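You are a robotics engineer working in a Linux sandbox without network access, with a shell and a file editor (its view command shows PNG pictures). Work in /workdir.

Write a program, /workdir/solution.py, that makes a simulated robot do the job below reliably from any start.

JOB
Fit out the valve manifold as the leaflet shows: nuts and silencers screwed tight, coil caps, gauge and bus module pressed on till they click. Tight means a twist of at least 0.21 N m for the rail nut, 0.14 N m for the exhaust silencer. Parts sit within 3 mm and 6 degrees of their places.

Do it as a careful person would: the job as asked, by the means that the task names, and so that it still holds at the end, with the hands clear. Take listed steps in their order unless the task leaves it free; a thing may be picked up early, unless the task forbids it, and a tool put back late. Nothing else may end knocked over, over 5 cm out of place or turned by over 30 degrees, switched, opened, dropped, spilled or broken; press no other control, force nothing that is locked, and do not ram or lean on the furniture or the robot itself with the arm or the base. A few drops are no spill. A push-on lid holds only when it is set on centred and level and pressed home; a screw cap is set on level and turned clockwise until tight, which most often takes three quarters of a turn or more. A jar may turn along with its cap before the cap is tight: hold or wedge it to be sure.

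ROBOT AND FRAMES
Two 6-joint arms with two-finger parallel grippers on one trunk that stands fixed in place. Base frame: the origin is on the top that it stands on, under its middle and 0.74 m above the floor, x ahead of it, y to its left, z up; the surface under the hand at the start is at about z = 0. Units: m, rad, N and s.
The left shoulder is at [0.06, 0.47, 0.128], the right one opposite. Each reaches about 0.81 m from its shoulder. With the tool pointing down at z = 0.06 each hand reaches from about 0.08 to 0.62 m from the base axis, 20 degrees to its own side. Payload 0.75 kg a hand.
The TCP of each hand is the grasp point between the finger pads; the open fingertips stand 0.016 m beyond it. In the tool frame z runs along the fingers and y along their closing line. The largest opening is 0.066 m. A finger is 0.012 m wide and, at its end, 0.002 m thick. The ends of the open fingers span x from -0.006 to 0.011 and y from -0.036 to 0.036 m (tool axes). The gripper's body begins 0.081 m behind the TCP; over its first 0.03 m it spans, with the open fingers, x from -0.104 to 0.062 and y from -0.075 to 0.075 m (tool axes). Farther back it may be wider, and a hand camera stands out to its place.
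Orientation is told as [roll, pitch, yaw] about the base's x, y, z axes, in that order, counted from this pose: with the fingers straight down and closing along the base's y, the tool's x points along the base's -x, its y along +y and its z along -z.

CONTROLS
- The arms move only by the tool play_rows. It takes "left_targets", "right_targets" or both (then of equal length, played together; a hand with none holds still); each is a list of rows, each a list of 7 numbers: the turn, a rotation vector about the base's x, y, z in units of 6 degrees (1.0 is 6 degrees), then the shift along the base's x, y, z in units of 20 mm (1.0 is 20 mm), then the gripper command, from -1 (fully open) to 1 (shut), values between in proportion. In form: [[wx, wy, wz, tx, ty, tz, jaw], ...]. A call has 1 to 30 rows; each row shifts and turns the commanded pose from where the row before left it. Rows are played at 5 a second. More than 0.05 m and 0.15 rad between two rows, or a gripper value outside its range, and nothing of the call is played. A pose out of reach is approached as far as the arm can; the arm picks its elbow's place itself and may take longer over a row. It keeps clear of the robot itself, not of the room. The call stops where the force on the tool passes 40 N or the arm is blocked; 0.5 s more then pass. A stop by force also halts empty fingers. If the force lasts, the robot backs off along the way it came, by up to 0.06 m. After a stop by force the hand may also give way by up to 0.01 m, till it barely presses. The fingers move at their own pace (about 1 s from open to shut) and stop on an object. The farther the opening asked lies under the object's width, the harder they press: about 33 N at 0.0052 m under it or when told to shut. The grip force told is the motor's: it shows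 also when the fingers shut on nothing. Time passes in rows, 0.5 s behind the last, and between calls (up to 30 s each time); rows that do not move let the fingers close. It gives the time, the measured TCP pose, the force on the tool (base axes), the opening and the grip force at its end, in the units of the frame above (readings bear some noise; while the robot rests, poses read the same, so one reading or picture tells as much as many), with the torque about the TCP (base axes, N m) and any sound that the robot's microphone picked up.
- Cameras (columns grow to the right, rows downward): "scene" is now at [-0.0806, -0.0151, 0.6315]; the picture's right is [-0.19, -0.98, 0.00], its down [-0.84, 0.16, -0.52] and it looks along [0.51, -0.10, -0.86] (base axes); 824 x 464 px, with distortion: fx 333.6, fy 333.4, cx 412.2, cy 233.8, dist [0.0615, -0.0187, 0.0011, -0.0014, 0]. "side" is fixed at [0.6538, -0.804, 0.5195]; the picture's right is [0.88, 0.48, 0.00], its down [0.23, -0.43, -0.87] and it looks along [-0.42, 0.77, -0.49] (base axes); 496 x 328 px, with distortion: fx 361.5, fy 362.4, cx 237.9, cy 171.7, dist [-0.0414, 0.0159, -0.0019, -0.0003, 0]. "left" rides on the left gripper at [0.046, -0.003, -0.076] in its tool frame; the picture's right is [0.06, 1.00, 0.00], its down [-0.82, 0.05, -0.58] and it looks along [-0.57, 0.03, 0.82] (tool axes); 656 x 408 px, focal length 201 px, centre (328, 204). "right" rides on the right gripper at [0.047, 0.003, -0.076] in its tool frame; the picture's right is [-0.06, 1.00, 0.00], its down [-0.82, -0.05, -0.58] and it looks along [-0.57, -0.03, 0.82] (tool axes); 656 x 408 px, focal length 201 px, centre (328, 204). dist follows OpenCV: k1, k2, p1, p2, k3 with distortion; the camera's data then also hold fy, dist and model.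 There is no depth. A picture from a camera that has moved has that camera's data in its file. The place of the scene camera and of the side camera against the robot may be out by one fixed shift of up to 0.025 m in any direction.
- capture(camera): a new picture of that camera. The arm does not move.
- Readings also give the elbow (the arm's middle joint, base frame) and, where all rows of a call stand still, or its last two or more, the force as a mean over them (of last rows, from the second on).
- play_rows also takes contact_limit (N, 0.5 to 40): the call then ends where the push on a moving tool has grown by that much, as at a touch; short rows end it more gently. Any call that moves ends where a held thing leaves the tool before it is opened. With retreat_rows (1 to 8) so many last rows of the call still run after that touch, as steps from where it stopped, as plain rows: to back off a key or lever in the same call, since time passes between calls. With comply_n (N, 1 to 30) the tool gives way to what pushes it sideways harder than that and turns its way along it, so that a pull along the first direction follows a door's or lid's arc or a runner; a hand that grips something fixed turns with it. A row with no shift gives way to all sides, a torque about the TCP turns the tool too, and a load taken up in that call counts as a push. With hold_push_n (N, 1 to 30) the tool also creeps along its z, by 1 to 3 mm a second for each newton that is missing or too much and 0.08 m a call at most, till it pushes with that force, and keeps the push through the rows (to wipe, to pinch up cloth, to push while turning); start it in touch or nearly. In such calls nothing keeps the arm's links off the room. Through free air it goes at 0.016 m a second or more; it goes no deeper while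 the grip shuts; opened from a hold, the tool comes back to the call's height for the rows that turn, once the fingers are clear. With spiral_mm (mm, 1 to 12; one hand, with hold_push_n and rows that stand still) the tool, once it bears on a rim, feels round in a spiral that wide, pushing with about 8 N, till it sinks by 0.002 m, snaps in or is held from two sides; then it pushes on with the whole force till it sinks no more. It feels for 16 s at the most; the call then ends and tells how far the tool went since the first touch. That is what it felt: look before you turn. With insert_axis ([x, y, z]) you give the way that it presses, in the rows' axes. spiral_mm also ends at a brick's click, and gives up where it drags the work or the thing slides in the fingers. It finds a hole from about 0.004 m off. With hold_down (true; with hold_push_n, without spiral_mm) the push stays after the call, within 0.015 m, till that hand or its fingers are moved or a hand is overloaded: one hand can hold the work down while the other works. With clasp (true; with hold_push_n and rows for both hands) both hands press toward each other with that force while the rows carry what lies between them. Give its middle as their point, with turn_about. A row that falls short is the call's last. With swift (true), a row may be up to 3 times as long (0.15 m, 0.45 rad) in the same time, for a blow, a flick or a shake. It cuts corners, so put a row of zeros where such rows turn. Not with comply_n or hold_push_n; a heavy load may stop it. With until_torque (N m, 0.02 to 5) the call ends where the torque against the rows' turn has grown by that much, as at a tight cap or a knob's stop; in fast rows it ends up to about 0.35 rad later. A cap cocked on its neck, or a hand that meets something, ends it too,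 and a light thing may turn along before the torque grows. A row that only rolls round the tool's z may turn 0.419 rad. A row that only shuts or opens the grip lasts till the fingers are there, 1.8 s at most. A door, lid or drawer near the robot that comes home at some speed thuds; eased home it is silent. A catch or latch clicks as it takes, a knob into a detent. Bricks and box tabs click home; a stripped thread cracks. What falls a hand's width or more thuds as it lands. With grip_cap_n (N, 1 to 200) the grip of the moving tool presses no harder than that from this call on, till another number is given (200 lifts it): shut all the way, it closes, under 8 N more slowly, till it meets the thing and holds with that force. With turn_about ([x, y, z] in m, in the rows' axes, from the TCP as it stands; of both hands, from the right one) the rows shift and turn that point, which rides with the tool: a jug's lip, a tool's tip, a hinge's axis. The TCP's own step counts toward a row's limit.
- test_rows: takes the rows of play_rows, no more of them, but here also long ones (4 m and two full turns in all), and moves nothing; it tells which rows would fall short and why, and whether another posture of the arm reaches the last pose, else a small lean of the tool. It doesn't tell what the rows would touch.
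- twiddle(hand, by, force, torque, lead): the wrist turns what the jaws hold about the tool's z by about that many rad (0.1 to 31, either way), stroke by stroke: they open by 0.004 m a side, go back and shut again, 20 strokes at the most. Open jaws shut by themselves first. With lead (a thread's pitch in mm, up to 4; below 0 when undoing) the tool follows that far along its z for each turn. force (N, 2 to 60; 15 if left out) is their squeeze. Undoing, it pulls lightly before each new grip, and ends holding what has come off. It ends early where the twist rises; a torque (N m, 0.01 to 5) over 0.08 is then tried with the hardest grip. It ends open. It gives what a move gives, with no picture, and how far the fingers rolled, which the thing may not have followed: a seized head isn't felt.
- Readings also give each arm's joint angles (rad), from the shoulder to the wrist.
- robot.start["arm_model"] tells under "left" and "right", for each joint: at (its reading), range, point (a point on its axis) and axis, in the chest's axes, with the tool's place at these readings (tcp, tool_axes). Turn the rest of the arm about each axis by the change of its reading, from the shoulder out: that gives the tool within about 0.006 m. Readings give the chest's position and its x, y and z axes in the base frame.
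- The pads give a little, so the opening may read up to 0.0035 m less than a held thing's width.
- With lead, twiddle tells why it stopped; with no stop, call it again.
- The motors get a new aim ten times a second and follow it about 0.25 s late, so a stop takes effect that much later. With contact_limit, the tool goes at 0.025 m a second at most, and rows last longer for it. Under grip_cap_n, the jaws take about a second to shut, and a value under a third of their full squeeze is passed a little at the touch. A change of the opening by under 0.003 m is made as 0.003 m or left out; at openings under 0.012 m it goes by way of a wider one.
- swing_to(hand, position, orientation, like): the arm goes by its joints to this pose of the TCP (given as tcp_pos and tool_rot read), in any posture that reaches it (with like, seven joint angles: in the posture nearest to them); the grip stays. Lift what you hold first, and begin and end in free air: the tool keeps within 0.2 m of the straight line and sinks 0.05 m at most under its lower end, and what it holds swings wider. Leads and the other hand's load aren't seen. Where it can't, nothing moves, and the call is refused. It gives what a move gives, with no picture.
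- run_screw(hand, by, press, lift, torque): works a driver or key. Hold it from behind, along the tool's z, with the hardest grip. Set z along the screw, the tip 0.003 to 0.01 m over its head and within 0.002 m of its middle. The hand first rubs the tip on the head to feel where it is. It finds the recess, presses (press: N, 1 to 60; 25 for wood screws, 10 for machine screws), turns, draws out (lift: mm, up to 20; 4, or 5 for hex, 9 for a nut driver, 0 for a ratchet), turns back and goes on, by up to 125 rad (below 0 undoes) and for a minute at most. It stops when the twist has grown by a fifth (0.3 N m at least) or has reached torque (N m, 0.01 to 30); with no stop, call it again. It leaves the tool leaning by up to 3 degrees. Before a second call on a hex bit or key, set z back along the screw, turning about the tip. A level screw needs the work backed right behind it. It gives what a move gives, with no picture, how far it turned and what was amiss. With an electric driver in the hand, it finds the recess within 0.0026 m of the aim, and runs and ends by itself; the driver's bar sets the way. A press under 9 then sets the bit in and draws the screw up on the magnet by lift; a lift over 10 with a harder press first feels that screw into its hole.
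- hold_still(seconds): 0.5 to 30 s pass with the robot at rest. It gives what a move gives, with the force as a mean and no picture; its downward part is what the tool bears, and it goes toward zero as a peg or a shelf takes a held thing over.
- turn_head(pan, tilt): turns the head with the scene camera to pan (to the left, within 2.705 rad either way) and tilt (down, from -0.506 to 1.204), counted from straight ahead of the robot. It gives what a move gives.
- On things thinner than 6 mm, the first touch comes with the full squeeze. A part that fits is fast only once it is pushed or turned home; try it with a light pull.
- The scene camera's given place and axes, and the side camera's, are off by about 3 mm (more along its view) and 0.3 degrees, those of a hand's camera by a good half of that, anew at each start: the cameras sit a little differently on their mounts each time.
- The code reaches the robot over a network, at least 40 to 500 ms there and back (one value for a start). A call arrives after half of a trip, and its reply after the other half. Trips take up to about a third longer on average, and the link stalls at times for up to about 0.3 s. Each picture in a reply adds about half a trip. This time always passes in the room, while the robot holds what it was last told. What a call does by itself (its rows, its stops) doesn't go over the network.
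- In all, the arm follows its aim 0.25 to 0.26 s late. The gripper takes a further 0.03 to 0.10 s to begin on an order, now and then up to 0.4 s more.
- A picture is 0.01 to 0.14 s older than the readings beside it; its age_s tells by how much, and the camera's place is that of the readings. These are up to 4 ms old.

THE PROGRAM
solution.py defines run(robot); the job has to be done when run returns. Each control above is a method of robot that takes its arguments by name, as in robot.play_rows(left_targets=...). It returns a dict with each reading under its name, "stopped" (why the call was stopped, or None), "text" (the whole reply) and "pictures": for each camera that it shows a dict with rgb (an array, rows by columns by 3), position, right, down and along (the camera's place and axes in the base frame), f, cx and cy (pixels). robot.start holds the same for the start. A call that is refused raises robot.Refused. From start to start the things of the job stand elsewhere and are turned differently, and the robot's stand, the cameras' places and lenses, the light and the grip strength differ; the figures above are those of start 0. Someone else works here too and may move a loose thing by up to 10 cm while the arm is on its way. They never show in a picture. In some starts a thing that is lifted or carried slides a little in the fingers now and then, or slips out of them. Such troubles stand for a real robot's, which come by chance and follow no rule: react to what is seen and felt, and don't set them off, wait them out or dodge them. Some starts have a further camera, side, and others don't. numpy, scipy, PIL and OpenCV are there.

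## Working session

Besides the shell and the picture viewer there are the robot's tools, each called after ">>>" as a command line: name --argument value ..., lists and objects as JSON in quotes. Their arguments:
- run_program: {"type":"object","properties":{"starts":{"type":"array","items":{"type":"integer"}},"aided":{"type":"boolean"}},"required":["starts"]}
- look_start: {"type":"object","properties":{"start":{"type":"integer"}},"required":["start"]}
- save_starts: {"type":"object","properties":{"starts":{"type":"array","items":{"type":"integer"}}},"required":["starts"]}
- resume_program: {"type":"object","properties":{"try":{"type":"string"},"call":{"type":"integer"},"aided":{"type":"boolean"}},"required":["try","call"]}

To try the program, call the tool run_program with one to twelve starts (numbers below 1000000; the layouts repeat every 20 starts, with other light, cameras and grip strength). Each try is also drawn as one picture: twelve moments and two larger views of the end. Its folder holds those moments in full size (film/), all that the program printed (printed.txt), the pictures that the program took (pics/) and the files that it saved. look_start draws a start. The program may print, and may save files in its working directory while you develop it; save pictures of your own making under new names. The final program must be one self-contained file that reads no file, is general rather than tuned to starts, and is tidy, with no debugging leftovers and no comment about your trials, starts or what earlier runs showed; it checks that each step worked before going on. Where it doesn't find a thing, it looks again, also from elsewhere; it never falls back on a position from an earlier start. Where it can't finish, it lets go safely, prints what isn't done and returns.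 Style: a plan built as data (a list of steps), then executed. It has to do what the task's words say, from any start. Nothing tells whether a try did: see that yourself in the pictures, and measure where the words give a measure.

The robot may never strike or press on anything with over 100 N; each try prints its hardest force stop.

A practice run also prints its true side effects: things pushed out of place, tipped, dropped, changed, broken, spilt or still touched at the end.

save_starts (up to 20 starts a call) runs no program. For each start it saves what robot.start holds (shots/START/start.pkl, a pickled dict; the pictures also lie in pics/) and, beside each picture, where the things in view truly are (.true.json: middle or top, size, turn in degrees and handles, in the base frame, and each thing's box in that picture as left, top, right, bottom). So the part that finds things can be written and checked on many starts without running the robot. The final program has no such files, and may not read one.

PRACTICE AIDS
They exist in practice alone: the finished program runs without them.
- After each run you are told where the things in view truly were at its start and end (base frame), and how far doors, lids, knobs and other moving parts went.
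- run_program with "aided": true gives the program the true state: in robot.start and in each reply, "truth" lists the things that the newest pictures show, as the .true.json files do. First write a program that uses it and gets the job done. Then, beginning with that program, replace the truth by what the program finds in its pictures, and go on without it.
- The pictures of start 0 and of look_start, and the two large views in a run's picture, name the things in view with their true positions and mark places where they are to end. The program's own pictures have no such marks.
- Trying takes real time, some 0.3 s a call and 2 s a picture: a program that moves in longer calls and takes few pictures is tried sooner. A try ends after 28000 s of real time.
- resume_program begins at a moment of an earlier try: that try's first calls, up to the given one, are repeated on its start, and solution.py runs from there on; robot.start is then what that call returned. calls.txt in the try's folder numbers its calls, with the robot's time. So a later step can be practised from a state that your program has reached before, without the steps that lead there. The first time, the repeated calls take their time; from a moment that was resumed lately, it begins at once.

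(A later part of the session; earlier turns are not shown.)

>>> run_program --starts '[65,72,69,66,78,79]' --aided true

```text
start 65: the program ran to its end; ended at 681 s after 502 calls; force stops 0; side effects: none; picture: runs/011_start65/film.png
truly, at the start (base frame, m): blue valve middle [0.34, 0.506, 0.019], turned 72.0 degrees; green valve middle [0.447, 0.319, 0.019], turned -45.0 degrees; blue valve middle [0.328, 0.57, 0.019], turned -154.0 degrees; blanking plate middle [0.446, 0.212, 0.017], turned 44.0 degrees; green valve middle [0.152, 0.157, 0.019], turned -60.0 degrees; blue valve middle [0.161, 0.296, 0.019], turned 98.0 degrees; clamp rail middle [0.448, 0.021, 0.006], turned -94.0 degrees; coil cap middle [0.247, -0.182, 0.013], turned -108.0 degrees; coil cap middle [0.396, -0.204, 0.013], turned -10.0 degrees; coil cap middle [0.16, -0.215, 0.013], turned 96.0 degrees; coil cap middle [0.219, -0.258, 0.013], turned 39.0 degrees; coil cap middle [0.28, -0.223, 0.013], turned -9.0 degrees; rail nut middle [0.427, 0.384, 0.008], turned -77.0 degrees; rail nut middle [0.362, 0.435, 0.008], turned 79.0 degrees; exhaust silencer middle [0.124, 0.004, 0.024], turned 136.0 degrees; exhaust silencer middle [0.385, -0.069, 0.024], turned 145.0 degrees
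truly, at the end (base frame, m): blue valve middle [0.265, 0.185, 0.047], turned -90.0 degrees; green valve middle [0.265, 0.049, 0.047], turned -90.0 degrees; blue valve middle [0.265, 0.117, 0.047], turned -90.0 degrees; blanking plate middle [0.265, 0.083, 0.045], turned -90.0 degrees; green valve middle [0.265, 0.151, 0.047], turned -91.0 degrees; blue valve middle [0.265, 0.015, 0.047], turned -90.0 degrees; clamp rail middle [0.251, 0.1, 0.069], turned -90.0 degrees; coil cap middle [0.247, -0.182, 0.013], turned -108.0 degrees; coil cap middle [0.28, 0.151, 0.072], turned -89.0 degrees; coil cap middle [0.28, 0.185, 0.072], turned 1.0 degrees; coil cap middle [0.219, -0.258, 0.013], turned 39.0 degrees; coil cap middle [0.28, -0.223, 0.013], turned -9.0 degrees; rail nut middle [0.252, -0.022, 0.085], turned -59.0 degrees; rail nut middle [0.252, 0.222, 0.081], turned -171.0 degrees; exhaust silencer middle [0.124, 0.004, 0.024], turned 136.0 degrees; exhaust silencer middle [0.385, -0.069, 0.024], turned 145.0 degrees

start 72: the program ran to its end; ended at 787 s after 555 calls; force stops 6, the hardest at 52 N; side effects: none; picture: runs/011_start72/film.png
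truly, at the start (base frame, m): blue valve middle [0.353, 0.221, 0.019], turned 18.0 degrees; green valve middle [0.419, 0.256, 0.019], turned 101.0 degrees; blue valve middle [0.267, 0.314, 0.019], turned 175.0 degrees; blanking plate middle [0.177, 0.102, 0.017], turned 163.0 degrees; green valve middle [0.495, 0.387, 0.019], turned -82.0 degrees; blue valve middle [0.392, 0.328, 0.019], turned -95.0 degrees; clamp rail middle [0.466, 0.03, 0.006], turned -72.0 degrees; coil cap middle [0.409, -0.224, 0.013], turned 155.0 degrees; coil cap middle [0.089, -0.178, 0.013], turned 2.0 degrees; coil cap middle [0.234, -0.283, 0.013], turned -62.0 degrees; coil cap middle [0.485, -0.156, 0.013], turned -39.0 degrees; coil cap middle [0.108, -0.133, 0.013], turned 53.0 degrees; rail nut middle [0.039, 0.212, 0.008], turned 86.0 degrees; rail nut middle [0.554, 0.252, 0.008], turned -135.0 degrees; exhaust silencer middle [0.205, -0.144, 0.024], turned 118.0 degrees; exhaust silencer middle [0.02, -0.271, 0.024], turned -129.0 degrees
truly, at the end (base frame, m): blue valve middle [0.265, -0.085, 0.047], turned -90.0 degrees; green valve middle [0.265, -0.051, 0.047], turned -90.0 degrees; blue valve middle [0.265, 0.017, 0.047], turned -90.0 degrees; blanking plate middle [0.265, -0.017, 0.045], turned -90.0 degrees; green valve middle [0.265, 0.051, 0.047], turned -90.0 degrees; blue valve middle [0.265, 0.085, 0.047], turned -90.0 degrees; clamp rail middle [0.252, 0.0, 0.072], turned -90.0 degrees; coil cap middle [0.28, 0.052, 0.072], turned 179.0 degrees; coil cap middle [0.089, -0.178, 0.013], turned 2.0 degrees; coil cap middle [0.234, -0.283, 0.013], turned -62.0 degrees; coil cap middle [0.485, -0.156, 0.013], turned -39.0 degrees; coil cap middle [0.28, 0.085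, 0.071], turned 0.0 degrees; rail nut middle [0.252, 0.122, 0.081], turned -78.0 degrees; rail nut middle [0.191, -0.246, 0.008], turned -133.0 degrees; exhaust silencer middle [0.205, -0.144, 0.024], turned 118.0 degrees; exhaust silencer middle [0.02, -0.271, 0.024], turned -129.0 degrees

start 69: the program ran to its end; ended at 606 s after 364 calls; force stops 0; side effects: none; picture: runs/011_start69/film.png
truly, at the start (base frame, m): blue valve middle [0.588, 0.506, 0.019], turned 161.0 degrees; green valve middle [0.339, 0.313, 0.019], turned -34.0 degrees; blue valve middle [0.225, 0.539, 0.019], turned -67.0 degrees; blanking plate middle [0.489, 0.499, 0.017], turned -157.0 degrees; green valve middle [0.274, 0.314, 0.019], turned -104.0 degrees; blue valve middle [0.386, 0.421, 0.019], turned 11.0 degrees; clamp rail middle [0.49, -0.121, 0.006], turned 69.0 degrees; coil cap middle [0.437, 0.058, 0.013], turned 63.0 degrees; coil cap middle [0.235, -0.108, 0.013], turned 161.0 degrees; coil cap middle [0.18, -0.092, 0.013], turned -139.0 degrees; coil cap middle [0.324, -0.238, 0.013], turned 91.0 degrees; coil cap middle [0.079, -0.159, 0.013], turned 155.0 degrees; rail nut middle [0.45, 0.308, 0.008], turned -23.0 degrees; rail nut middle [0.146, 0.236, 0.008], turned -161.0 degrees; exhaust silencer middle [0.461, 0.187, 0.024], turned -116.0 degrees; exhaust silencer middle [0.32, -0.085, 0.024], turned 0.0 degrees
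truly, at the end (base frame, m): blue valve middle [0.588, 0.506, 0.019], turned 161.0 degrees; green valve middle [0.339, 0.313, 0.019], turned -34.0 degrees; blue valve middle [0.225, 0.539, 0.019], turned -67.0 degrees; blanking plate middle [0.489, 0.499, 0.017], turned -157.0 degrees; green valve middle [0.274, 0.314, 0.019], turned -104.0 degrees; blue valve middle [0.386, 0.421, 0.019], turned 11.0 degrees; clamp rail middle [0.49, -0.121, 0.006], turned 69.0 degrees; coil cap middle [0.437, 0.058, 0.013], turned 63.0 degrees; coil cap middle [0.235, -0.108, 0.013], turned 161.0 degrees; coil cap middle [0.18, -0.092, 0.013], turned -139.0 degrees; coil cap middle [0.324, -0.238, 0.013], turned 91.0 degrees; coil cap middle [0.079, -0.159, 0.013], turned 155.0 degrees; rail nut middle [0.45, 0.308, 0.008], turned -23.0 degrees; rail nut middle [0.146, 0.236, 0.008], turned -161.0 degrees; exhaust silencer middle [0.377, 0.055, 0.043], turned -102.0 degrees; exhaust silencer middle [0.377, -0.01, 0.043], turned 1.0 degrees

start 66: the program ran to its end; ended at 446 s after 305 calls; force stops 0; side effects: none; picture: runs/011_start66/film.png
truly, at the start (base frame, m): blue valve middle [0.554, 0.316, 0.019], turned -56.0 degrees; green valve middle [0.279, 0.454, 0.019], turned 82.0 degrees; blue valve middle [0.363, 0.26, 0.019], turned -87.0 degrees; blanking plate middle [0.191, 0.336, 0.017], turned -12.0 degrees; green valve middle [0.641, 0.375, 0.019], turned -91.0 degrees; blue valve middle [0.3, 0.33, 0.019], turned -67.0 degrees; clamp rail middle [0.442, -0.006, 0.006], turned -84.0 degrees; coil cap middle [0.339, -0.277, 0.013], turned 170.0 degrees; coil cap middle [0.25, -0.014, 0.013], turned 136.0 degrees; coil cap middle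 [0.364, -0.17, 0.013], turned -125.0 degrees; coil cap middle [0.152, -0.279, 0.013], turned 4.0 degrees; coil cap middle [0.084, -0.118, 0.013], turned -30.0 degrees; rail nut middle [0.498, 0.189, 0.008], turned -116.0 degrees; rail nut middle [0.228, 0.131, 0.008], turned -176.0 degrees; exhaust silencer middle [0.227, -0.237, 0.024], turned -75.0 degrees; exhaust silencer middle [0.183, 0.044, 0.024], turned 3.0 degrees
truly, at the end (base frame, m): blue valve middle [0.554, 0.316, 0.019], turned -56.0 degrees; green valve middle [0.279, 0.454, 0.019], turned 82.0 degrees; blue valve middle [0.363, 0.26, 0.019], turned -87.0 degrees; blanking plate middle [0.191, 0.336, 0.017], turned -12.0 degrees; green valve middle [0.641, 0.375, 0.019], turned -91.0 degrees; blue valve middle [0.3, 0.33, 0.019], turned -67.0 degrees; clamp rail middle [0.442, -0.006, 0.006], turned -84.0 degrees; coil cap middle [0.339, -0.277, 0.013], turned 170.0 degrees; coil cap middle [0.25, -0.014, 0.013], turned 136.0 degrees; coil cap middle [0.364, -0.17, 0.013], turned -125.0 degrees; coil cap middle [0.152, -0.279, 0.013], turned 4.0 degrees; coil cap middle [0.084, -0.118, 0.013], turned -30.0 degrees; rail nut middle [0.498, 0.189, 0.008], turned -116.0 degrees; rail nut middle [0.228, 0.131, 0.008], turned -176.0 degrees; exhaust silencer middle [0.377, 0.005, 0.043], turned -64.0 degrees; exhaust silencer middle [0.377, -0.06, 0.043], turned -3.0 degrees

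start 78: the program ran to its end; ended at 346 s after 209 calls; force stops 0; side effects: none; picture: runs/011_start78/film.png
truly, at the start (base frame, m): blue valve middle [0.497, 0.321, 0.019], turned 38.0 degrees; green valve middle [0.514, 0.233, 0.019], turned 11.0 degrees; blue valve middle [0.395, 0.239, 0.019], turned -61.0 degrees; blanking plate middle [0.667, 0.322, 0.017], turned -88.0 degrees; green valve middle [0.184, -0.006, 0.019], turned -166.0 degrees; blue valve middle [0.346, 0.4, 0.019], turned -107.0 degrees; clamp rail middle [0.487, -0.04, 0.006], turned -92.0 degrees; coil cap middle [0.155, -0.194, 0.013], turned 40.0 degrees; coil cap middle [0.443, -0.283, 0.013], turned 167.0 degrees; coil cap middle [0.426, -0.179, 0.013], turned 109.0 degrees; coil cap middle [0.231, -0.021, 0.013], turned -113.0 degrees; coil cap middle [0.363, -0.197, 0.013], turned 69.0 degrees; rail nut middle [0.337, 0.299, 0.008], turned -54.0 degrees; rail nut middle [0.185, 0.371, 0.008], turned 168.0 degrees; exhaust silencer middle [0.23, -0.091, 0.024], turned -13.0 degrees; exhaust silencer middle [0.197, -0.449, 0.024], turned 99.0 degrees
truly, at the end (base frame, m): blue valve middle [0.497, 0.321, 0.019], turned 38.0 degrees; green valve middle [0.514, 0.233, 0.019], turned 11.0 degrees; blue valve middle [0.395, 0.239, 0.019], turned -61.0 degrees; blanking plate middle [0.667, 0.322, 0.017], turned -88.0 degrees; green valve middle [0.184, -0.006, 0.019], turned -166.0 degrees; blue valve middle [0.346, 0.4, 0.019], turned -107.0 degrees; clamp rail middle [0.487, -0.04, 0.006], turned -92.0 degrees; coil cap middle [0.155, -0.194, 0.013], turned 40.0 degrees; coil cap middle [0.443, -0.283, 0.013], turned 167.0 degrees; coil cap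 middle [0.426, -0.179, 0.013], turned 109.0 degrees; coil cap middle [0.231, -0.021, 0.013], turned -113.0 degrees; coil cap middle [0.363, -0.197, 0.013], turned 69.0 degrees; rail nut middle [0.337, 0.299, 0.008], turned -54.0 degrees; rail nut middle [0.185, 0.371, 0.008], turned 168.0 degrees; exhaust silencer middle [0.23, -0.091, 0.024], turned -13.0 degrees; exhaust silencer middle [0.339, -0.076, 0.039], turned -5.0 degrees

start 79: the program ran to its end; ended at 896 s after 720 calls; force stops 3, the hardest at 53 N; side effects: none; picture: runs/011_start79/film.png
truly, at the start (base frame, m): blue valve middle [0.418, 0.295, 0.019], turned -14.0 degrees; green valve middle [0.358, 0.232, 0.019], turned -3.0 degrees; blue valve middle [0.057, 0.31, 0.019], turned 88.0 degrees; blanking plate middle [0.283, 0.218, 0.017], turned -139.0 degrees; green valve middle [0.533, 0.315, 0.019], turned 177.0 degrees; blue valve middle [0.328, 0.324, 0.019], turned 68.0 degrees; clamp rail middle [0.125, -0.007, 0.006], turned -88.0 degrees; coil cap middle [0.35, -0.117, 0.013], turned -174.0 degrees; coil cap middle [0.07, -0.308, 0.013], turned 34.0 degrees; coil cap middle [0.215, -0.196, 0.013], turned 25.0 degrees; coil cap middle [0.033, -0.103, 0.013], turned 82.0 degrees; coil cap middle [0.188, -0.303, 0.013], turned -53.0 degrees; rail nut middle [0.39, 0.023, 0.008], turned 67.0 degrees; rail nut middle [0.418, 0.427, 0.008], turned 149.0 degrees; exhaust silencer middle [0.395, -0.043, 0.024], turned 66.0 degrees; exhaust silencer middle [0.131, -0.323, 0.024], turned 114.0 degrees
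truly, at the end (base frame, m): blue valve middle [0.215, 0.017, 0.047], turned -90.0 degrees; green valve middle [0.215, 0.051, 0.047], turned -90.0 degrees; blue valve middle [0.1, 0.162, 0.01], turned 27.0 degrees; blanking plate middle [0.215, -0.017, 0.045], turned -90.0 degrees; green valve middle [0.215, -0.051, 0.047], turned -89.0 degrees; blue valve middle [0.215, 0.085, 0.047], turned -90.0 degrees; clamp rail middle [0.202, 0.0, 0.071], turned -90.0 degrees; coil cap middle [0.23, 0.085, 0.071], turned -90.0 degrees; coil cap middle [0.07, -0.308, 0.013], turned 34.0 degrees; coil cap middle [0.216, -0.197, 0.013], turned 29.0 degrees; coil cap middle [0.033, -0.103, 0.013], turned 82.0 degrees; coil cap middle [0.23, 0.051, 0.071], turned -90.0 degrees; rail nut middle [0.202, 0.122, 0.081], turned -148.0 degrees; rail nut middle [0.153, -0.304, 0.008], turned 126.0 degrees; exhaust silencer middle [0.395, -0.043, 0.024], turned 66.0 degrees; exhaust silencer middle [0.131, -0.323, 0.024], turned 114.0 degrees
```

```bash
cd /workdir && wc -l src/*.py dev/*.py && ls runs | tail -20
```

```text
   103 src/a_geometry.py
   143 src/b_solids.py
   178 src/c_shapes.py
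   347 src/d_vision.py
   287 src/e_arm.py
   115 src/f_search.py
   164 src/g_bench.py
   110 src/h_grasp.py
   132 src/i_handling.py
    33 dev/ba.py
    18 dev/crops.py
    40 dev/ex0.py
    31 dev/ex1.py
    26 dev/ex2.py
    63 dev/ex3.py
    84 dev/ex4.py
    24 dev/exlib.py
    16 dev/geo.py
    60 dev/kin.py
    37 dev/pal.py
    11 dev/show.py
  1579 dev/sol.py
    16 dev/t1.py
    15 dev/t10.py
    12 dev/t11.py
    42 dev/t12.py
    21 dev/t13.py
    27 dev/t14.py
    19 dev/t15.py
    16 dev/t16.py
    11 dev/t17.py
    13 dev/t18.py
    20 dev/t19.py
    25 dev/t2.py
    20 dev/t20.py
    13 dev/t21.py
    13 dev/t3.py
    15 dev/t4.py
    22 dev/t5.py
    19 dev/t6.py
    23 dev/t7.py
    27 dev/t8.py
    23 dev/t9.py
    27 dev/trace.py
    46 dev/vt.py
  4086 total
007_start5
008_start11
008_start25
008_start32
009_start43
009_start45
009_start49
009_start52
010_start45
010_start46
010_start49
010_start52
010_start56
010_start58
011_start65
011_start66
011_start69
011_start72
011_start78
011_start79
```

```bash
cd /workdir && cat dev/ex4.py dev/trace.py dev/lg.sh
```

```text
def seat_at(xy,z): return shift(xy[0]*MM,xy[1]*MM,z*MM)
VAL=[(k,seat_at(STATIONS[n],DECK),12,'set') for n,k in enumerate((BLUE_VALVE,GREEN_VALVE,BLUE_VALVE,PLATE,GREEN_VALVE,BLUE_VALVE))]
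A=VAL+[(RAIL,seat_at((0,-37),DECK+34),36,'set')]+[(NUT,seat_at(s,DECK+46),24,'screw') for s in STUDS]
B=[(SILENCER,seat_at(p,DECK-9),18,'screw') for p in PORTS[1:]]+[(BUS_MODULE,seat_at(CONNECTOR,DECK),17,'press'),(GAUGE,seat_at(PORTS[0],DECK-10),18,'press')]
C=[(CAP,seat_at((STATIONS[k][0],-9),DECK+30),17,'press') for k in (0,1,2,4,5)]
def goals_of(kind,G): return G[None] if kind.folds==ROUND else kind.twins(G)
def do(h,kind,seat,rise,how):
    b=h.bench; pitches=UPRIGHT if how=='screw' else ANY_PITCH
    if not b.loose(kind):
        for arm in h.arms: h.park(arm)
        b.ruled_out=[];b.survey(b.overview(h.robot.capture(camera='scene')['pictures']['scene']))
        if not b.loose(kind): raise Trouble('none')
    goals=goals_of(kind,b.manifold@seat)
    r=[(best_grasp(h.arms,kind,p.pose,goals,b.placed(p),pitches),p) for p in b.loose(kind)]
    gr,part=min(r,key=lambda x:x[0].cost if x[0] else 99)
    if not gr or gr.cost>4:
        if kind in(SILENCER,GAUGE):
            stands=[b.manifold@seat_at(p,z-9) for ps,z in((PORTS,DECK),(RACK_HOLES,RACK_TOP)) for p in ps]
            stands=[T[None] for T in stands if all(norm(p.middle[:2]-T[:2,3])>0.03 for p in b.lying())]
        else: stands=[np.array([s@pose(rot_z(a*DEG))@kind.rests[0] for a in range(0,360//kind.folds,30)]) for s in free_spots(h.arms,kind,b.placed(part),b.manifold[2,3])]
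        c,via=stopover(h.arms,part,goals,b.placed(part),pitches,stands); log('  stopover',c,via is not None and via[0][:3,3]/MM)
        if via is not None:
            g=h.pick(part,goals_of(kind,via[0]),ANY_PITCH); arm=g.arm
            G=h.bring(arm,g.goal,0.018); arm.move(raised(G,-0.0025)@inverse(arm.hold),0.004,free=False); log('  down',off(arm.tool@arm.hold,G))
            h.let_go(arm,g.drop_opening); b.survey(b.look(arm),0.2);log(truth_near(kind.name,G[:3,3]))
    g=h.pick(part,goals,pitches); arm=g.arm; seat=inverse(b.manifold)@g.goal
    def state(t): log('  '+t,off(arm.tool@arm.hold,b.manifold@seat),truth_near(kind.name,arm.tool[:3,3]))
    def push(**o):
        arm.play([arm.row()]*o.pop('n',2),insert_axis=[0,0,-1],**o)
        if 'measured' not in arm.reply['text']: arm.drag*=0;arm.aim=pose(arm.aim[:3,:3],forward(arm.shoulder,arm.joints+arm.lead(arm.joints))[:3,3])
    G=h.bring(arm,g.goal,rise*MM); state('hover')
    catch={NUT:7.3,SILENCER:4}.get(kind,0)*MM
    arm.move(raised(G,catch-0.004)@inverse(arm.hold),0.004,free=False)
    b.look(arm); state('down')
    if (arm.tool@arm.hold)[2,3]-G[2,3]>catch+(6.5 if how=='press' else 3)*MM:
        push(hold_push_n=8,spiral_mm=3); b.look(arm); state('spiral')
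    if how=='press' and 'heard' not in arm.reply['text']:
        for F in (6,12,18,26):
            try: push(hold_push_n=F,n=8)
            except h.robot.Refused as e: log('REFUSED',e); arm.play([arm.row()]*8,hold_push_n=F)
            state('press%d'%F)
            if 'heard' in arm.reply['text']: log(list(arm.reply)[18:],repr(arm.reply.get('heard'))); break
        else:
            if kind is GAUGE and lean(arm.tool)>175*DEG:
                d=-np.sign(arm.joints[5])
                for k in range(3): arm.roll(d*0.9,step=0.06,hold_push_n=20); state('turn')
        b.look(arm); state('pressed')
    if how=='screw':
        P=arm.tool@arm.hold; z=P[2,3]; zt=arm.tool[2,3]-z; arm.load=None
        lag=lambda: twist_between(arm.reading,arm.aim)[:3]@arm.reading[:3,2]
        for k in range(12):
            arm.set_jaw(g.width+0.009)
            try: arm.roll(-2.35-arm.joints[5])
            except h.robot.Refused as e: log('REFUSED',e); arm.roll(-2.35-arm.joints[5],swift=True)
            G=b.manifold@seat
            T=pose(rot_between(arm.tool[:3,2],-UP)@arm.tool[:3,:3],[*G[:2,3],z+zt]); arm.settle(T,0.7*MM,3)
            pic=b.look(arm); G=b.manifold@seat
            sc,P=refine(pic,kind.shape,raised(G,z-G[2,3]),b.placed(part),leeway(1,(.3,.3,2))); part.pose=P; log('  seen %.2f'%sc,off(P,G),'ecc',apply(inverse(arm.tool),P[:3,3])/MM,truth_near(kind.name,G[:3,3]))
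            arm.set_jaw(0); q0=arm.joints[5]
            try: ok=arm.roll(4.7,0.9*MM,until_torque=0.15)
            except h.robot.Refused as e: log('REFUSED',e); ok=arm.roll(4.7,0.9*MM,until_torque=0.15,swift=True)
            log('  stroke %d turned %.2f lag %.3f'%(k,arm.joints[5]-q0,lag())); z-=(arm.joints[5]-q0)/6.28*1.15*MM
            if not ok:
                for j in range(10):
                    arm.roll(0.015 if j<6 else 0.03); arm.play([arm.row()]*3); log('   tighten q %.3f lag %.3f'%(arm.joints[5]-q0,lag()))
                if abs(arm.reply[arm.name+'_ft_torque'][2])>0.25: break
        arm.load=part;arm.hold=inverse(arm.tool)@P
    else: arm.follow([arm.tool],free=False)
    h.let_go(arm,max(g.drop_opening,arm.opening)); part.fitted=True
    pic=b.look(arm);G=b.manifold@seat
    sc,T=refine(pic,kind.shape,part.pose,b.placed(part),leeway(3,3)); part.pose=T
    log('  placed %.2f'%sc,off(T,G),truth_near(kind.name,G[:3,3]),G[:3,3]/MM)
def run(robot):
    robot=Spy(robot); h=Handler(robot); h.get_bearings(); b=h.bench
    for step in (A+C[:2] if b.manifold[0,3]<0.31 else B):
        for attempt in range(3):
            log('=====',step[0].name,attempt)
            try: do(h,*step); break
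            except Trouble as e:
                log('TROUBLE',e)
                for arm in h.arms:
                    if arm.load and arm.opening<0.005: b.parts.remove(arm.load); arm.load=None; arm.set_jaw(WIDEST); b.survey(b.look(arm),0.35)
                    elif arm.load: return
    for arm in h.arms: h.park(arm)
import pickle,time,os,traceback
np.set_printoptions(precision=1,suppress=True,linewidth=200)
_LOG=open('log.txt','w'); _N=[0]; _T={}
def log(*a): print(*a,file=_LOG,flush=True)
_STD=('_tcp_pos','_tool_rot','_contact_force','_ft_torque','_opening','_finger_force','_joint angles','_elbow','chest','head pan','clock','joints allow','_mean force','stops so far')
_BIN=open('moves.pkl','wb')
def trace(arm,rows,opts):
    r=arm.reply; extra=[l for l in r['text'].splitlines() if not any(k in l.split(':')[0] for k in _STD)]
    pickle.dump(dict(arm=arm.name,rows=rows,opts=opts,reply={k:v for k,v in r.items() if k not in('truth','pictures')},aim=arm.aim,drag=arm.drag.copy(),reading=arm.reading,load=arm.load and arm.load.kind.name,by=[f.name for f in traceback.extract_stack()[-6:-2]]),_BIN);_BIN.flush()
    log('%.1f'%r['clock'],arm.name[0],'n%d'%len(rows),*[f'{k}={v}' for k,v in opts.items()],arm.tool[:3,3]*1e3,'F',arm.force.round(),'Mz %.2f'%r[arm.name+'_ft_torque'][2],'op %.1f/%.0f'%(arm.opening*1e3,r[arm.name+'_finger_force']),*extra)
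def keep(pic,bench,arm):
    _N[0]+=1; os.makedirs('k',exist_ok=True)
    names={id(k.shape):k.name for k in KINDS}|{id(s):'L%d'%i for i,s in enumerate(LINKS)}|{id(s):'F%d'%i for i,s in FINGERS.items()}
    d=dict(data=pic.data,pose=pic.pose,riders=[(names[id(s)],T) for s,T in pic.riders],manifold=bench.manifold,leaflet=bench.leaflet,parts=[(p.kind.name,p.pose,p.fitted,p.seen_from) for p in bench.lying()],truth=_T.get('truth'))
    if arm: d|=dict(tool=arm.tool,opening=arm.opening,load=arm.load and arm.load.kind.name,hold=arm.hold,arm=arm.name)
    pickle.dump(d,open('k/%03d.pkl'%_N[0],'wb')); log('  pic',_N[0],'cpu %.0f'%time.process_time()); return _N[0]
class Spy:
    def __init__(s,r): s.r=r
    def __getattr__(s,k): return getattr(s.r,k)
    def capture(s,**k):
        o=s.r.capture(**k); _T['truth']=o.get('truth'); return o
def truth_near(name,p):
    c=[t for t in _T.get('truth') or [] if t['name']==name]
    if not c: return None
    t=min(c,key=lambda t:norm(np.array(t['centre'])-p)); return t['centre'],t['yaw'],t['tilt'],t.get('foot_top_z')
def off(T,G):
    tw=twist_between(G,T); return 'r%s t%s'%(G[:3,:3].T@tw[:3]/DEG,G[:3,:3].T@tw[3:]/MM)
#!/bin/bash
# lg.sh start from to [exclude]
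d=$(ls -d /workdir/runs/*start$1 | tail -1); [[ $1 == *_* ]] && d=/workdir/runs/$1
sed -n "/$2/,/$3/p" $d/log.txt | grep -vE "${4:-ZZZZ}" | sed 's/; the commanded.*//; s/stopped in row \([0-9]*\) ([a-z]* hand): /STOP\1 /; s/(the readings are from after the stop)//; s/the [a-z]* tool went since the first touch/went/; s/  */ /g; s/\[ /[/g; s/ \]/]/g' | cut -c1-260
```

```bash
cd /workdir && cat src/a_geometry.py src/e_arm.py
```

```text
"""Fits out the valve manifold as its leaflet shows.

The arms' readings are too coarse for the fits, so the hand cameras guide every grasp and every
insertion: models of the manifold and the parts are matched to the edges in each picture.
PLAN, at the end, lists the steps; run() carries them out and checks each before the next.
"""
import os; os.environ["OMP_NUM_THREADS"] = os.environ["OPENBLAS_NUM_THREADS"] = "1"  # DEV
import itertools
from dataclasses import dataclass, field
from functools import cached_property

import cv2
import numpy as np
from scipy.spatial import ConvexHull

cv2.setNumThreads(1)

# ------------------------------------------------------------------------------------ geometry

MM = 1e-3
DEG = np.pi / 180
UP = np.array([0.0, 0.0, 1.0])
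DOWNWARD = np.diag([-1.0, 1.0, -1.0])
norm = np.linalg.norm


def unit(v):
    return v / np.maximum(norm(v, axis=-1, keepdims=True), 1e-12)


def rot(vector):
    return cv2.Rodrigues(np.array(vector, float))[0]


def rotvec(R):
    axis = np.array([R[2, 1] - R[1, 2], R[0, 2] - R[2, 0], R[1, 0] - R[0, 1]]) / 2
    cosine = (np.trace(R[:3, :3]) - 1) / 2
    if cosine < -0.99:
        return cv2.Rodrigues(np.array(R[:3, :3]))[0].ravel()
    return unit(axis) * np.arctan2(norm(axis), cosine)


def rot_x(a):
    return rot([a, 0, 0])


def rot_y(a):
    return rot([0, a, 0])


def rot_z(a):
    return rot([0, 0, a])


def rot_between(a, b):
    """The least turn that takes direction a to direction b."""
    axis = np.cross(a, b)
    return rot(unit(axis) * np.arctan2(norm(axis), np.dot(a, b)))


def pose(R=np.eye(3), p=(0, 0, 0)):
    T = np.eye(4)
    T[:3, :3], T[:3, 3] = R, p
    return T


def shift(x=0.0, y=0.0, z=0.0):
    return pose(p=(x, y, z))


def inverse(T):
    return pose(T[:3, :3].T, -T[:3, :3].T @ T[:3, 3])


def apply(T, points):
    return np.asarray(points) @ T[:3, :3].T + T[:3, 3]


def nudge(twist, centre):
    """The motion that turns by twist[:3] about centre and shifts by twist[3:]."""
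    R = rot(twist[:3])
    return pose(R, centre - R @ centre + twist[3:])


def twist_between(A, B):
    """The twist about A's origin that takes pose A to pose B."""
    return np.r_[rotvec(B[:3, :3] @ A[:3, :3].T), B[:3, 3] - A[:3, 3]]


def blend(A, B, share):
    return nudge(share * twist_between(A, B), A[:3, 3]) @ A


def heading(T):
    return np.arctan2(T[1, 0] - T[0, 1], T[0, 0] + T[1, 1])


def lean(T):
    return np.arccos(np.clip(T[2, 2], -1, 1))


def wrap(angle, period=2 * np.pi):
    return (angle + period / 2) % period - period / 2


# ---------------------------------------------------------------------------------------- arms

SHOULDERS = {"left": np.array([0.06, 0.47, 0.128]), "right": np.array([0.06, -0.47, 0.128])}
UPPER_ARM, FOREARM, HAND, BEND = 0.30585, 0.30002, 0.1997, 0.19596
WIDEST = 0.066


def forward(shoulder, q):
    """The tool's pose at the joint angles q."""
    swivel = rot_z(q[0])
    upper, fore = q[1] + BEND, q[1] + q[2]
    wrist = [UPPER_ARM * np.sin(upper) + FOREARM * np.sin(fore), 0,
             UPPER_ARM * np.cos(upper) + FOREARM * np.cos(fore)]
    R = swivel @ rot_y(fore) @ rot_z(q[3]) @ rot_y(q[4]) @ rot_z(q[5])
    return pose(R, shoulder + swivel @ wrist + HAND * R[:, 2])


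def backward(shoulder, T):
    """The joint angles for a tool pose, or for an array of them; too far a pose gets a straight arm."""
    wrist = T[..., :3, 3] - HAND * T[..., :3, 2] - shoulder
    x, y, z = np.moveaxis(wrist, -1, 0)
    cosine = (x * x + y * y + z * z - UPPER_ARM ** 2 - FOREARM ** 2) / (2 * UPPER_ARM * FOREARM)
    elbow, swivel = np.arccos(np.clip(cosine, -1, 1)), np.arctan2(y, x)
    upper = (np.arctan2(np.hypot(x, y), z)
             - np.arctan2(FOREARM * np.sin(elbow), UPPER_ARM + FOREARM * np.cos(elbow)))
    c1, s1, c2, s2 = (f(a)[..., None] for a in (swivel, upper + elbow) for f in (np.cos, np.sin))
    out, aside = c1 * T[..., 0, :3] + s1 * T[..., 1, :3], c1 * T[..., 1, :3] - s1 * T[..., 0, :3]
    under, ahead = c2 * out - s2 * T[..., 2, :3], s2 * out + c2 * T[..., 2, :3]
    return np.stack([swivel, upper - BEND, elbow + BEND, np.arctan2(aside[..., 2], under[..., 2]),
                     np.arccos(np.clip(ahead[..., 2], -1, 1)),
                     np.arctan2(ahead[..., 1], -ahead[..., 0])], -1)


def straight(A, B, step=0.03):
    """Poses from A to B in a line, a row apart."""
    twist = twist_between(A, B)
    count = int(max(norm(twist[3:]) / step, norm(twist[:3]) / 0.12)) + 1
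    return [blend(A, B, (k + 1) / count) for k in range(count)]


class Arm:
    """One arm. Its methods take and give true tool poses, not those that the motors report.

    errors holds what makes the two differ: the joints' offsets, the tilt and shift of the
    mounting, the links' bending, and the tilt and shift of the hand's camera.
    """

    ERROR_SPREADS = np.repeat([0.02, 0.06, 0.025, 0.04, 0.005, 0.002, 0.008, 0.003, 0.0015],
                              [3, 1, 1, 1, 3, 3, 4, 3, 3])

    def __init__(self, robot, name):
        self.robot, self.name, self.shoulder = robot, name, SHOULDERS[name]
        self.errors = np.zeros(len(self.ERROR_SPREADS))
        self.read(robot.start)
        self.nominal_mount = inverse(self.reading) @ camera_pose(robot.start["pictures"][name])
        self.drag = np.zeros(6)
        self.aim = forward(self.shoulder, self.joints + self.lead(self.joints))
        self.jaw = WIDEST
        self.load, self.hold = None, None
        self.elbow_room = 0.09

    def read(self, reply):
        roll, pitch, yaw = reply[f"{self.name}_tool_rot"]
        self.reading = pose(rot_z(yaw) @ rot_y(pitch) @ rot_x(roll) @ DOWNWARD,
                            reply[f"{self.name}_tcp_pos"])
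        self.joints = backward(self.shoulder, self.reading)
        self.opening = reply[f"{self.name}_opening"]
        self.force = np.array(reply[f"{self.name}_contact_force"])
        self.reply = reply

    @staticmethod
    def offsets(q, errors):
        upper, fore, hand = np.sin([q[1] + BEND, q[1] + q[2], q[1] + q[2] + q[4]])
        return errors[:6] + [0, errors[12] * upper + errors[13] * fore, errors[14] * fore,
                             0, errors[15] * hand, 0]

    def tool_at(self, q, errors):
        return (nudge(errors[6:12], self.shoulder)
                @ forward(self.shoulder, q + self.offsets(q, errors)))

    def mount_at(self, errors):
        return self.nominal_mount @ nudge(errors[16:], np.zeros(3))

    @property
    def tool(self):
        return self.tool_at(self.joints, self.errors)

    @property
    def mount(self):
        return self.mount_at(self.errors)

    def body(self):
        """The arm's shapes with their poses."""
        q = self.joints + self.errors[:6]
        upper = pose(rot_z(q[0]) @ rot_y(q[1]), self.shoulder)
        fore = upper @ pose(rot_y(q[2]), UPPER_ARM * rot_y(BEND)[:, 2])
        return list(zip(LINKS, (upper, fore, self.tool))) + fingers(self.tool, self.opening)

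    def joints_for(self, T):
        q = backward(self.shoulder, inverse(nudge(self.errors[6:12], self.shoulder)) @ T)
        return q - self.offsets(q - self.errors[:6], self.errors)

    def lead(self, q):
        """How far the motors must aim past q to get there against weight and friction."""
        upper, fore, hand = np.sin([q[1] + BEND, q[1] + q[2], q[1] + q[2] + q[4]])
        sag = [0, 12 + 18 * upper, 17 * fore - 9, -14 * np.sin(q[3]) * np.sin(q[4]),
               5 * hand - 1.5, 0]
        friction = np.array([2.6, 13 + 10 * upper, 7.5, 2.3, 3.7, 3.4])
        return (friction * self.drag - sag) * 1e-3

    def row(self, twist=np.zeros(6)):
        return [*(twist / np.repeat([6 * DEG, 0.02], 3)).tolist(), float(1 - 2 * self.jaw / WIDEST)]

    def rows_for(self, path):
        """The rows that take the tool along a path of poses."""
        rows, course = [], self.joints
        for T in path:
            q = self.joints_for(T)
            self.drag, course = np.clip(self.drag + (q - course) / 0.6e-3, -1, 1), q
            aim = forward(self.shoulder, q + self.lead(q))
            twist = twist_between(self.aim, aim)
            count = int(max(norm(twist[:3]) / 0.148, norm(twist[3:]) / 0.049)) + 1
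            rows += [self.row(twist / count)] * count
            self.aim = aim
        return rows, course

    def play(self, rows, **options):
        """Plays some rows; tells whether they ran to their end."""
        self.read(self.robot.play_rows(**{f"{self.name}_targets": rows}, **options))
        trace(self, rows, options)  # DEV
        short = "out of reach" in self.reply["text"]
        if short or "is now the measured one" in self.reply["text"]:
            self.aim = self.reading
        return not (short or self.reply["stopped"])

    def follow(self, path, free=True, **options):
        """Moves along a path. In free air, where the arm ends up corrects the idea of its aim."""
        rows, goal = self.rows_for(path)
        for first in range(0, len(rows), 30):
            if not self.play(rows[first:first + 30], **options):
                return False
        if free:
            miss = self.joints - goal
            gain = np.where(np.abs(miss) > 0.006, 0.8, 0.45 * np.abs(self.drag))
            self.aim = forward(self.shoulder, backward(self.shoulder, self.aim) + gain * miss)
        return True

    def move(self, T, step=0.03, **options):
        return self.follow(straight(self.tool, T, step), **options)

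    def settle(self, T, within=0.6 * MM, tries=4):
        """Moves to a pose till the tool is that near to it, seen from above."""
        for _ in range(tries):
            miss = twist_between(self.tool, T)
            if max(norm(miss[3:5]), abs(miss[5]) / 3, norm(miss[:3]) * 0.04) < within:
                return True
            self.move(T)
        return False

    def strain(self, T):
        """How awkward a tool pose, or each of an array, is for the arm; over 1 is out of bounds."""
        swivel, shoulder, elbow, _, wrist, roll = np.moveaxis(backward(self.shoulder, T), -1, 0)
        outward = -np.sin(swivel) * np.sign(self.shoulder[1])
        radius = norm(T[..., :2, 3] - HAND * T[..., :2, 2] - self.shoulder[:2], axis=-1)
        nearness = [(0.75 - elbow) / 0.3, (0.25 - radius) / 0.06, (wrist - 1.95) / 0.17,
                    (0.6 - wrist) / 0.3, (np.abs(roll) - 2.6) / 0.22,
                    1 + (-0.3 * np.sin(shoulder) * outward - self.elbow_room) / 0.04,
                    (np.abs(swivel) - 1.9) / 0.4]
        return np.maximum(np.max(nearness, axis=0), 0)

    def eased(self, T):
        """The pose, leant toward or away from the shoulder as far as it takes to reach it well."""
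        axis = unit(np.cross(UP, T[:3, 3] - self.shoulder))
        angles = np.arange(-50, 51, 2) * DEG
        poses = np.array([pose(rot(axis * a) @ T[:3, :3], T[:3, 3]) for a in angles])
        return poses[np.argmin(np.maximum(self.strain(poses), 0.9) + 0.3 * np.abs(angles))]

    def viewpoint(self, target, distance, roll, tilt=(0, 0)):
        """A tool pose from which the camera sees a target clear of the fingers."""
        swivel = np.arctan2(*(target - self.shoulder)[1::-1])
        R = rot_z(swivel) @ rot([tilt[1], -tilt[0], 0]) @ DOWNWARD @ rot_z(roll)
        return pose(R, target - R @ (distance * rot_y(-14 * DEG)[:, 2] + self.mount[:3, 3]))

    def sweep(self, A, B, inset=0.0):
        """Poses from A to B with every joint turning evenly, drawn in by inset, and not dipping."""
        a, b = backward(self.shoulder, A), backward(self.shoulder, B)
        path = [A]
        for share in np.linspace(0, 1, 161):
            T = forward(self.shoulder, a + share * (b - a))
            T[:2, 3] -= inset * np.sin(np.pi * share) * unit(T[:2, 3] - self.shoulder[:2])
            T[2, 3] = max(T[2, 3], min(A[2, 3], B[2, 3]))
            twist = twist_between(path[-1], T)
            if norm(twist[:3]) > 0.115 or norm(twist[3:]) > 0.036:
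                path.append(T)
        return path[1:] + [B]

    def route(self, start, goal, height, inset=0.0):
        """A path that rises to a height, crosses over and comes down."""
        over = [T if T[2, 3] >= height else self.eased(shift(z=height - T[2, 3]) @ T)
                for T in (start, goal)]
        return straight(start, over[0]) + self.sweep(*over, inset) + straight(over[1], goal)

    def roll(self, angle, sink=0.0, step=0.4, **options):
        """Rolls the tool about its own axis while it advances along it."""
        count, axis = int(abs(angle) / step) + 1, self.aim[:3, 2]
        twist = np.r_[axis * angle, axis * sink]
        self.aim = nudge(twist, self.aim[:3, 3]) @ self.aim
        self.drag[5] = np.sign(angle)
        return self.play([self.row(twist / count)] * count, **options)

    def set_jaw(self, opening):
        self.jaw = float(np.clip(opening, 0, WIDEST))
        self.play([self.row()])

    def picture(self, placed):
        data = self.robot.capture(camera=self.name)["pictures"][self.name]
        return Picture(data, self.tool @ self.mount, fingers(inverse(self.mount), self.opening), placed)


class Calibration:
    """Fits the arms' errors and the manifold's place to the views that the hands had of it."""

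    PLACE_FREEDOM = np.diag([0, 0, 0.3 * DEG, 0.012, 0.012, 0.002])[:, 2:]
    SCATTER = np.diag([0.05 * DEG] * 3 + [0.2 * MM] * 3) ** 2

    def __init__(self, arms, rough):
        self.arms, self.rough, self.manifold = arms, rough, rough
        self.size = len(Arm.ERROR_SPREADS)
        self.state = np.zeros(2 * self.size + self.PLACE_FREEDOM.shape[1])
        self.covariance = np.eye(len(self.state))
        self.views = []

    def slots(self, arm):
        first = self.arms.index(arm) * self.size
        return np.r_[first:first + self.size, 2 * self.size:len(self.state)]

    def place(self, values):
        return nudge(self.PLACE_FREEDOM @ values, self.rough[:3, 3]) @ self.rough

    def expected(self, arm, q, values):
        """The pose against the manifold of a frame that rides with the camera, near the TCP."""
        errors = values[:self.size] * Arm.ERROR_SPREADS
        return (inverse(self.place(values[self.size:])) @ arm.tool_at(q, errors)
                @ arm.mount_at(errors) @ inverse(arm.nominal_mount))

    def linearised(self, arm, q):
        values = self.state[self.slots(arm)]
        T = self.expected(arm, q, values)
        slopes = [twist_between(T, self.expected(arm, q, values + step)) / 1e-3
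                  for step in np.eye(len(values)) * 1e-3]
        return values, T, np.array(slopes).T

    def freedom(self, arm):
        """The twists about the TCP by which the arm's camera is now in doubt."""
        slopes = np.kron(np.eye(2), self.manifold[:3, :3]) @ self.linearised(arm, arm.joints)[2]
        covariance = self.covariance[np.ix_(self.slots(arm), self.slots(arm))]
        return np.linalg.cholesky(4 * slopes @ covariance @ slopes.T + 12 * self.SCATTER)

    def add(self, arm, camera, doubt):
        """Takes in that the arm's camera was seen to be at a pose, with a covariance."""
        turn = np.kron(np.eye(2), self.manifold[:3, :3])
        seen = inverse(self.manifold) @ camera @ inverse(arm.nominal_mount)
        weight = np.linalg.inv(2 * turn.T @ doubt @ turn + self.SCATTER)
        self.views.append([arm, arm.joints, seen, weight, self.linearised(arm, arm.joints)])
        for _ in range(3):
            self.refit()
        self.manifold = self.place(self.state[2 * self.size:])
        for each in self.arms:
            each.errors = self.state[self.slots(each)][:self.size] * Arm.ERROR_SPREADS

    def refit(self):
        information, gradient = np.eye(len(self.state)), -self.state
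        for view in self.views:
            arm, q, seen, weight, (values, _, _) = view
            slots = self.slots(arm)
            if norm(self.state[slots] - values) > 0.5:
                view[-1] = self.linearised(arm, q)
            values, expected, slopes = view[-1]
            miss = twist_between(expected, seen) - slopes @ (self.state[slots] - values)
            if view is not self.views[-1]:
                weight = weight / (1 + miss @ weight @ miss / 25)
            information[np.ix_(slots, slots)] += slopes.T @ weight @ slopes
            gradient[slots] += slopes.T @ weight @ miss
        self.covariance = np.linalg.inv(information)
        self.state = self.state + self.covariance @ gradient
```

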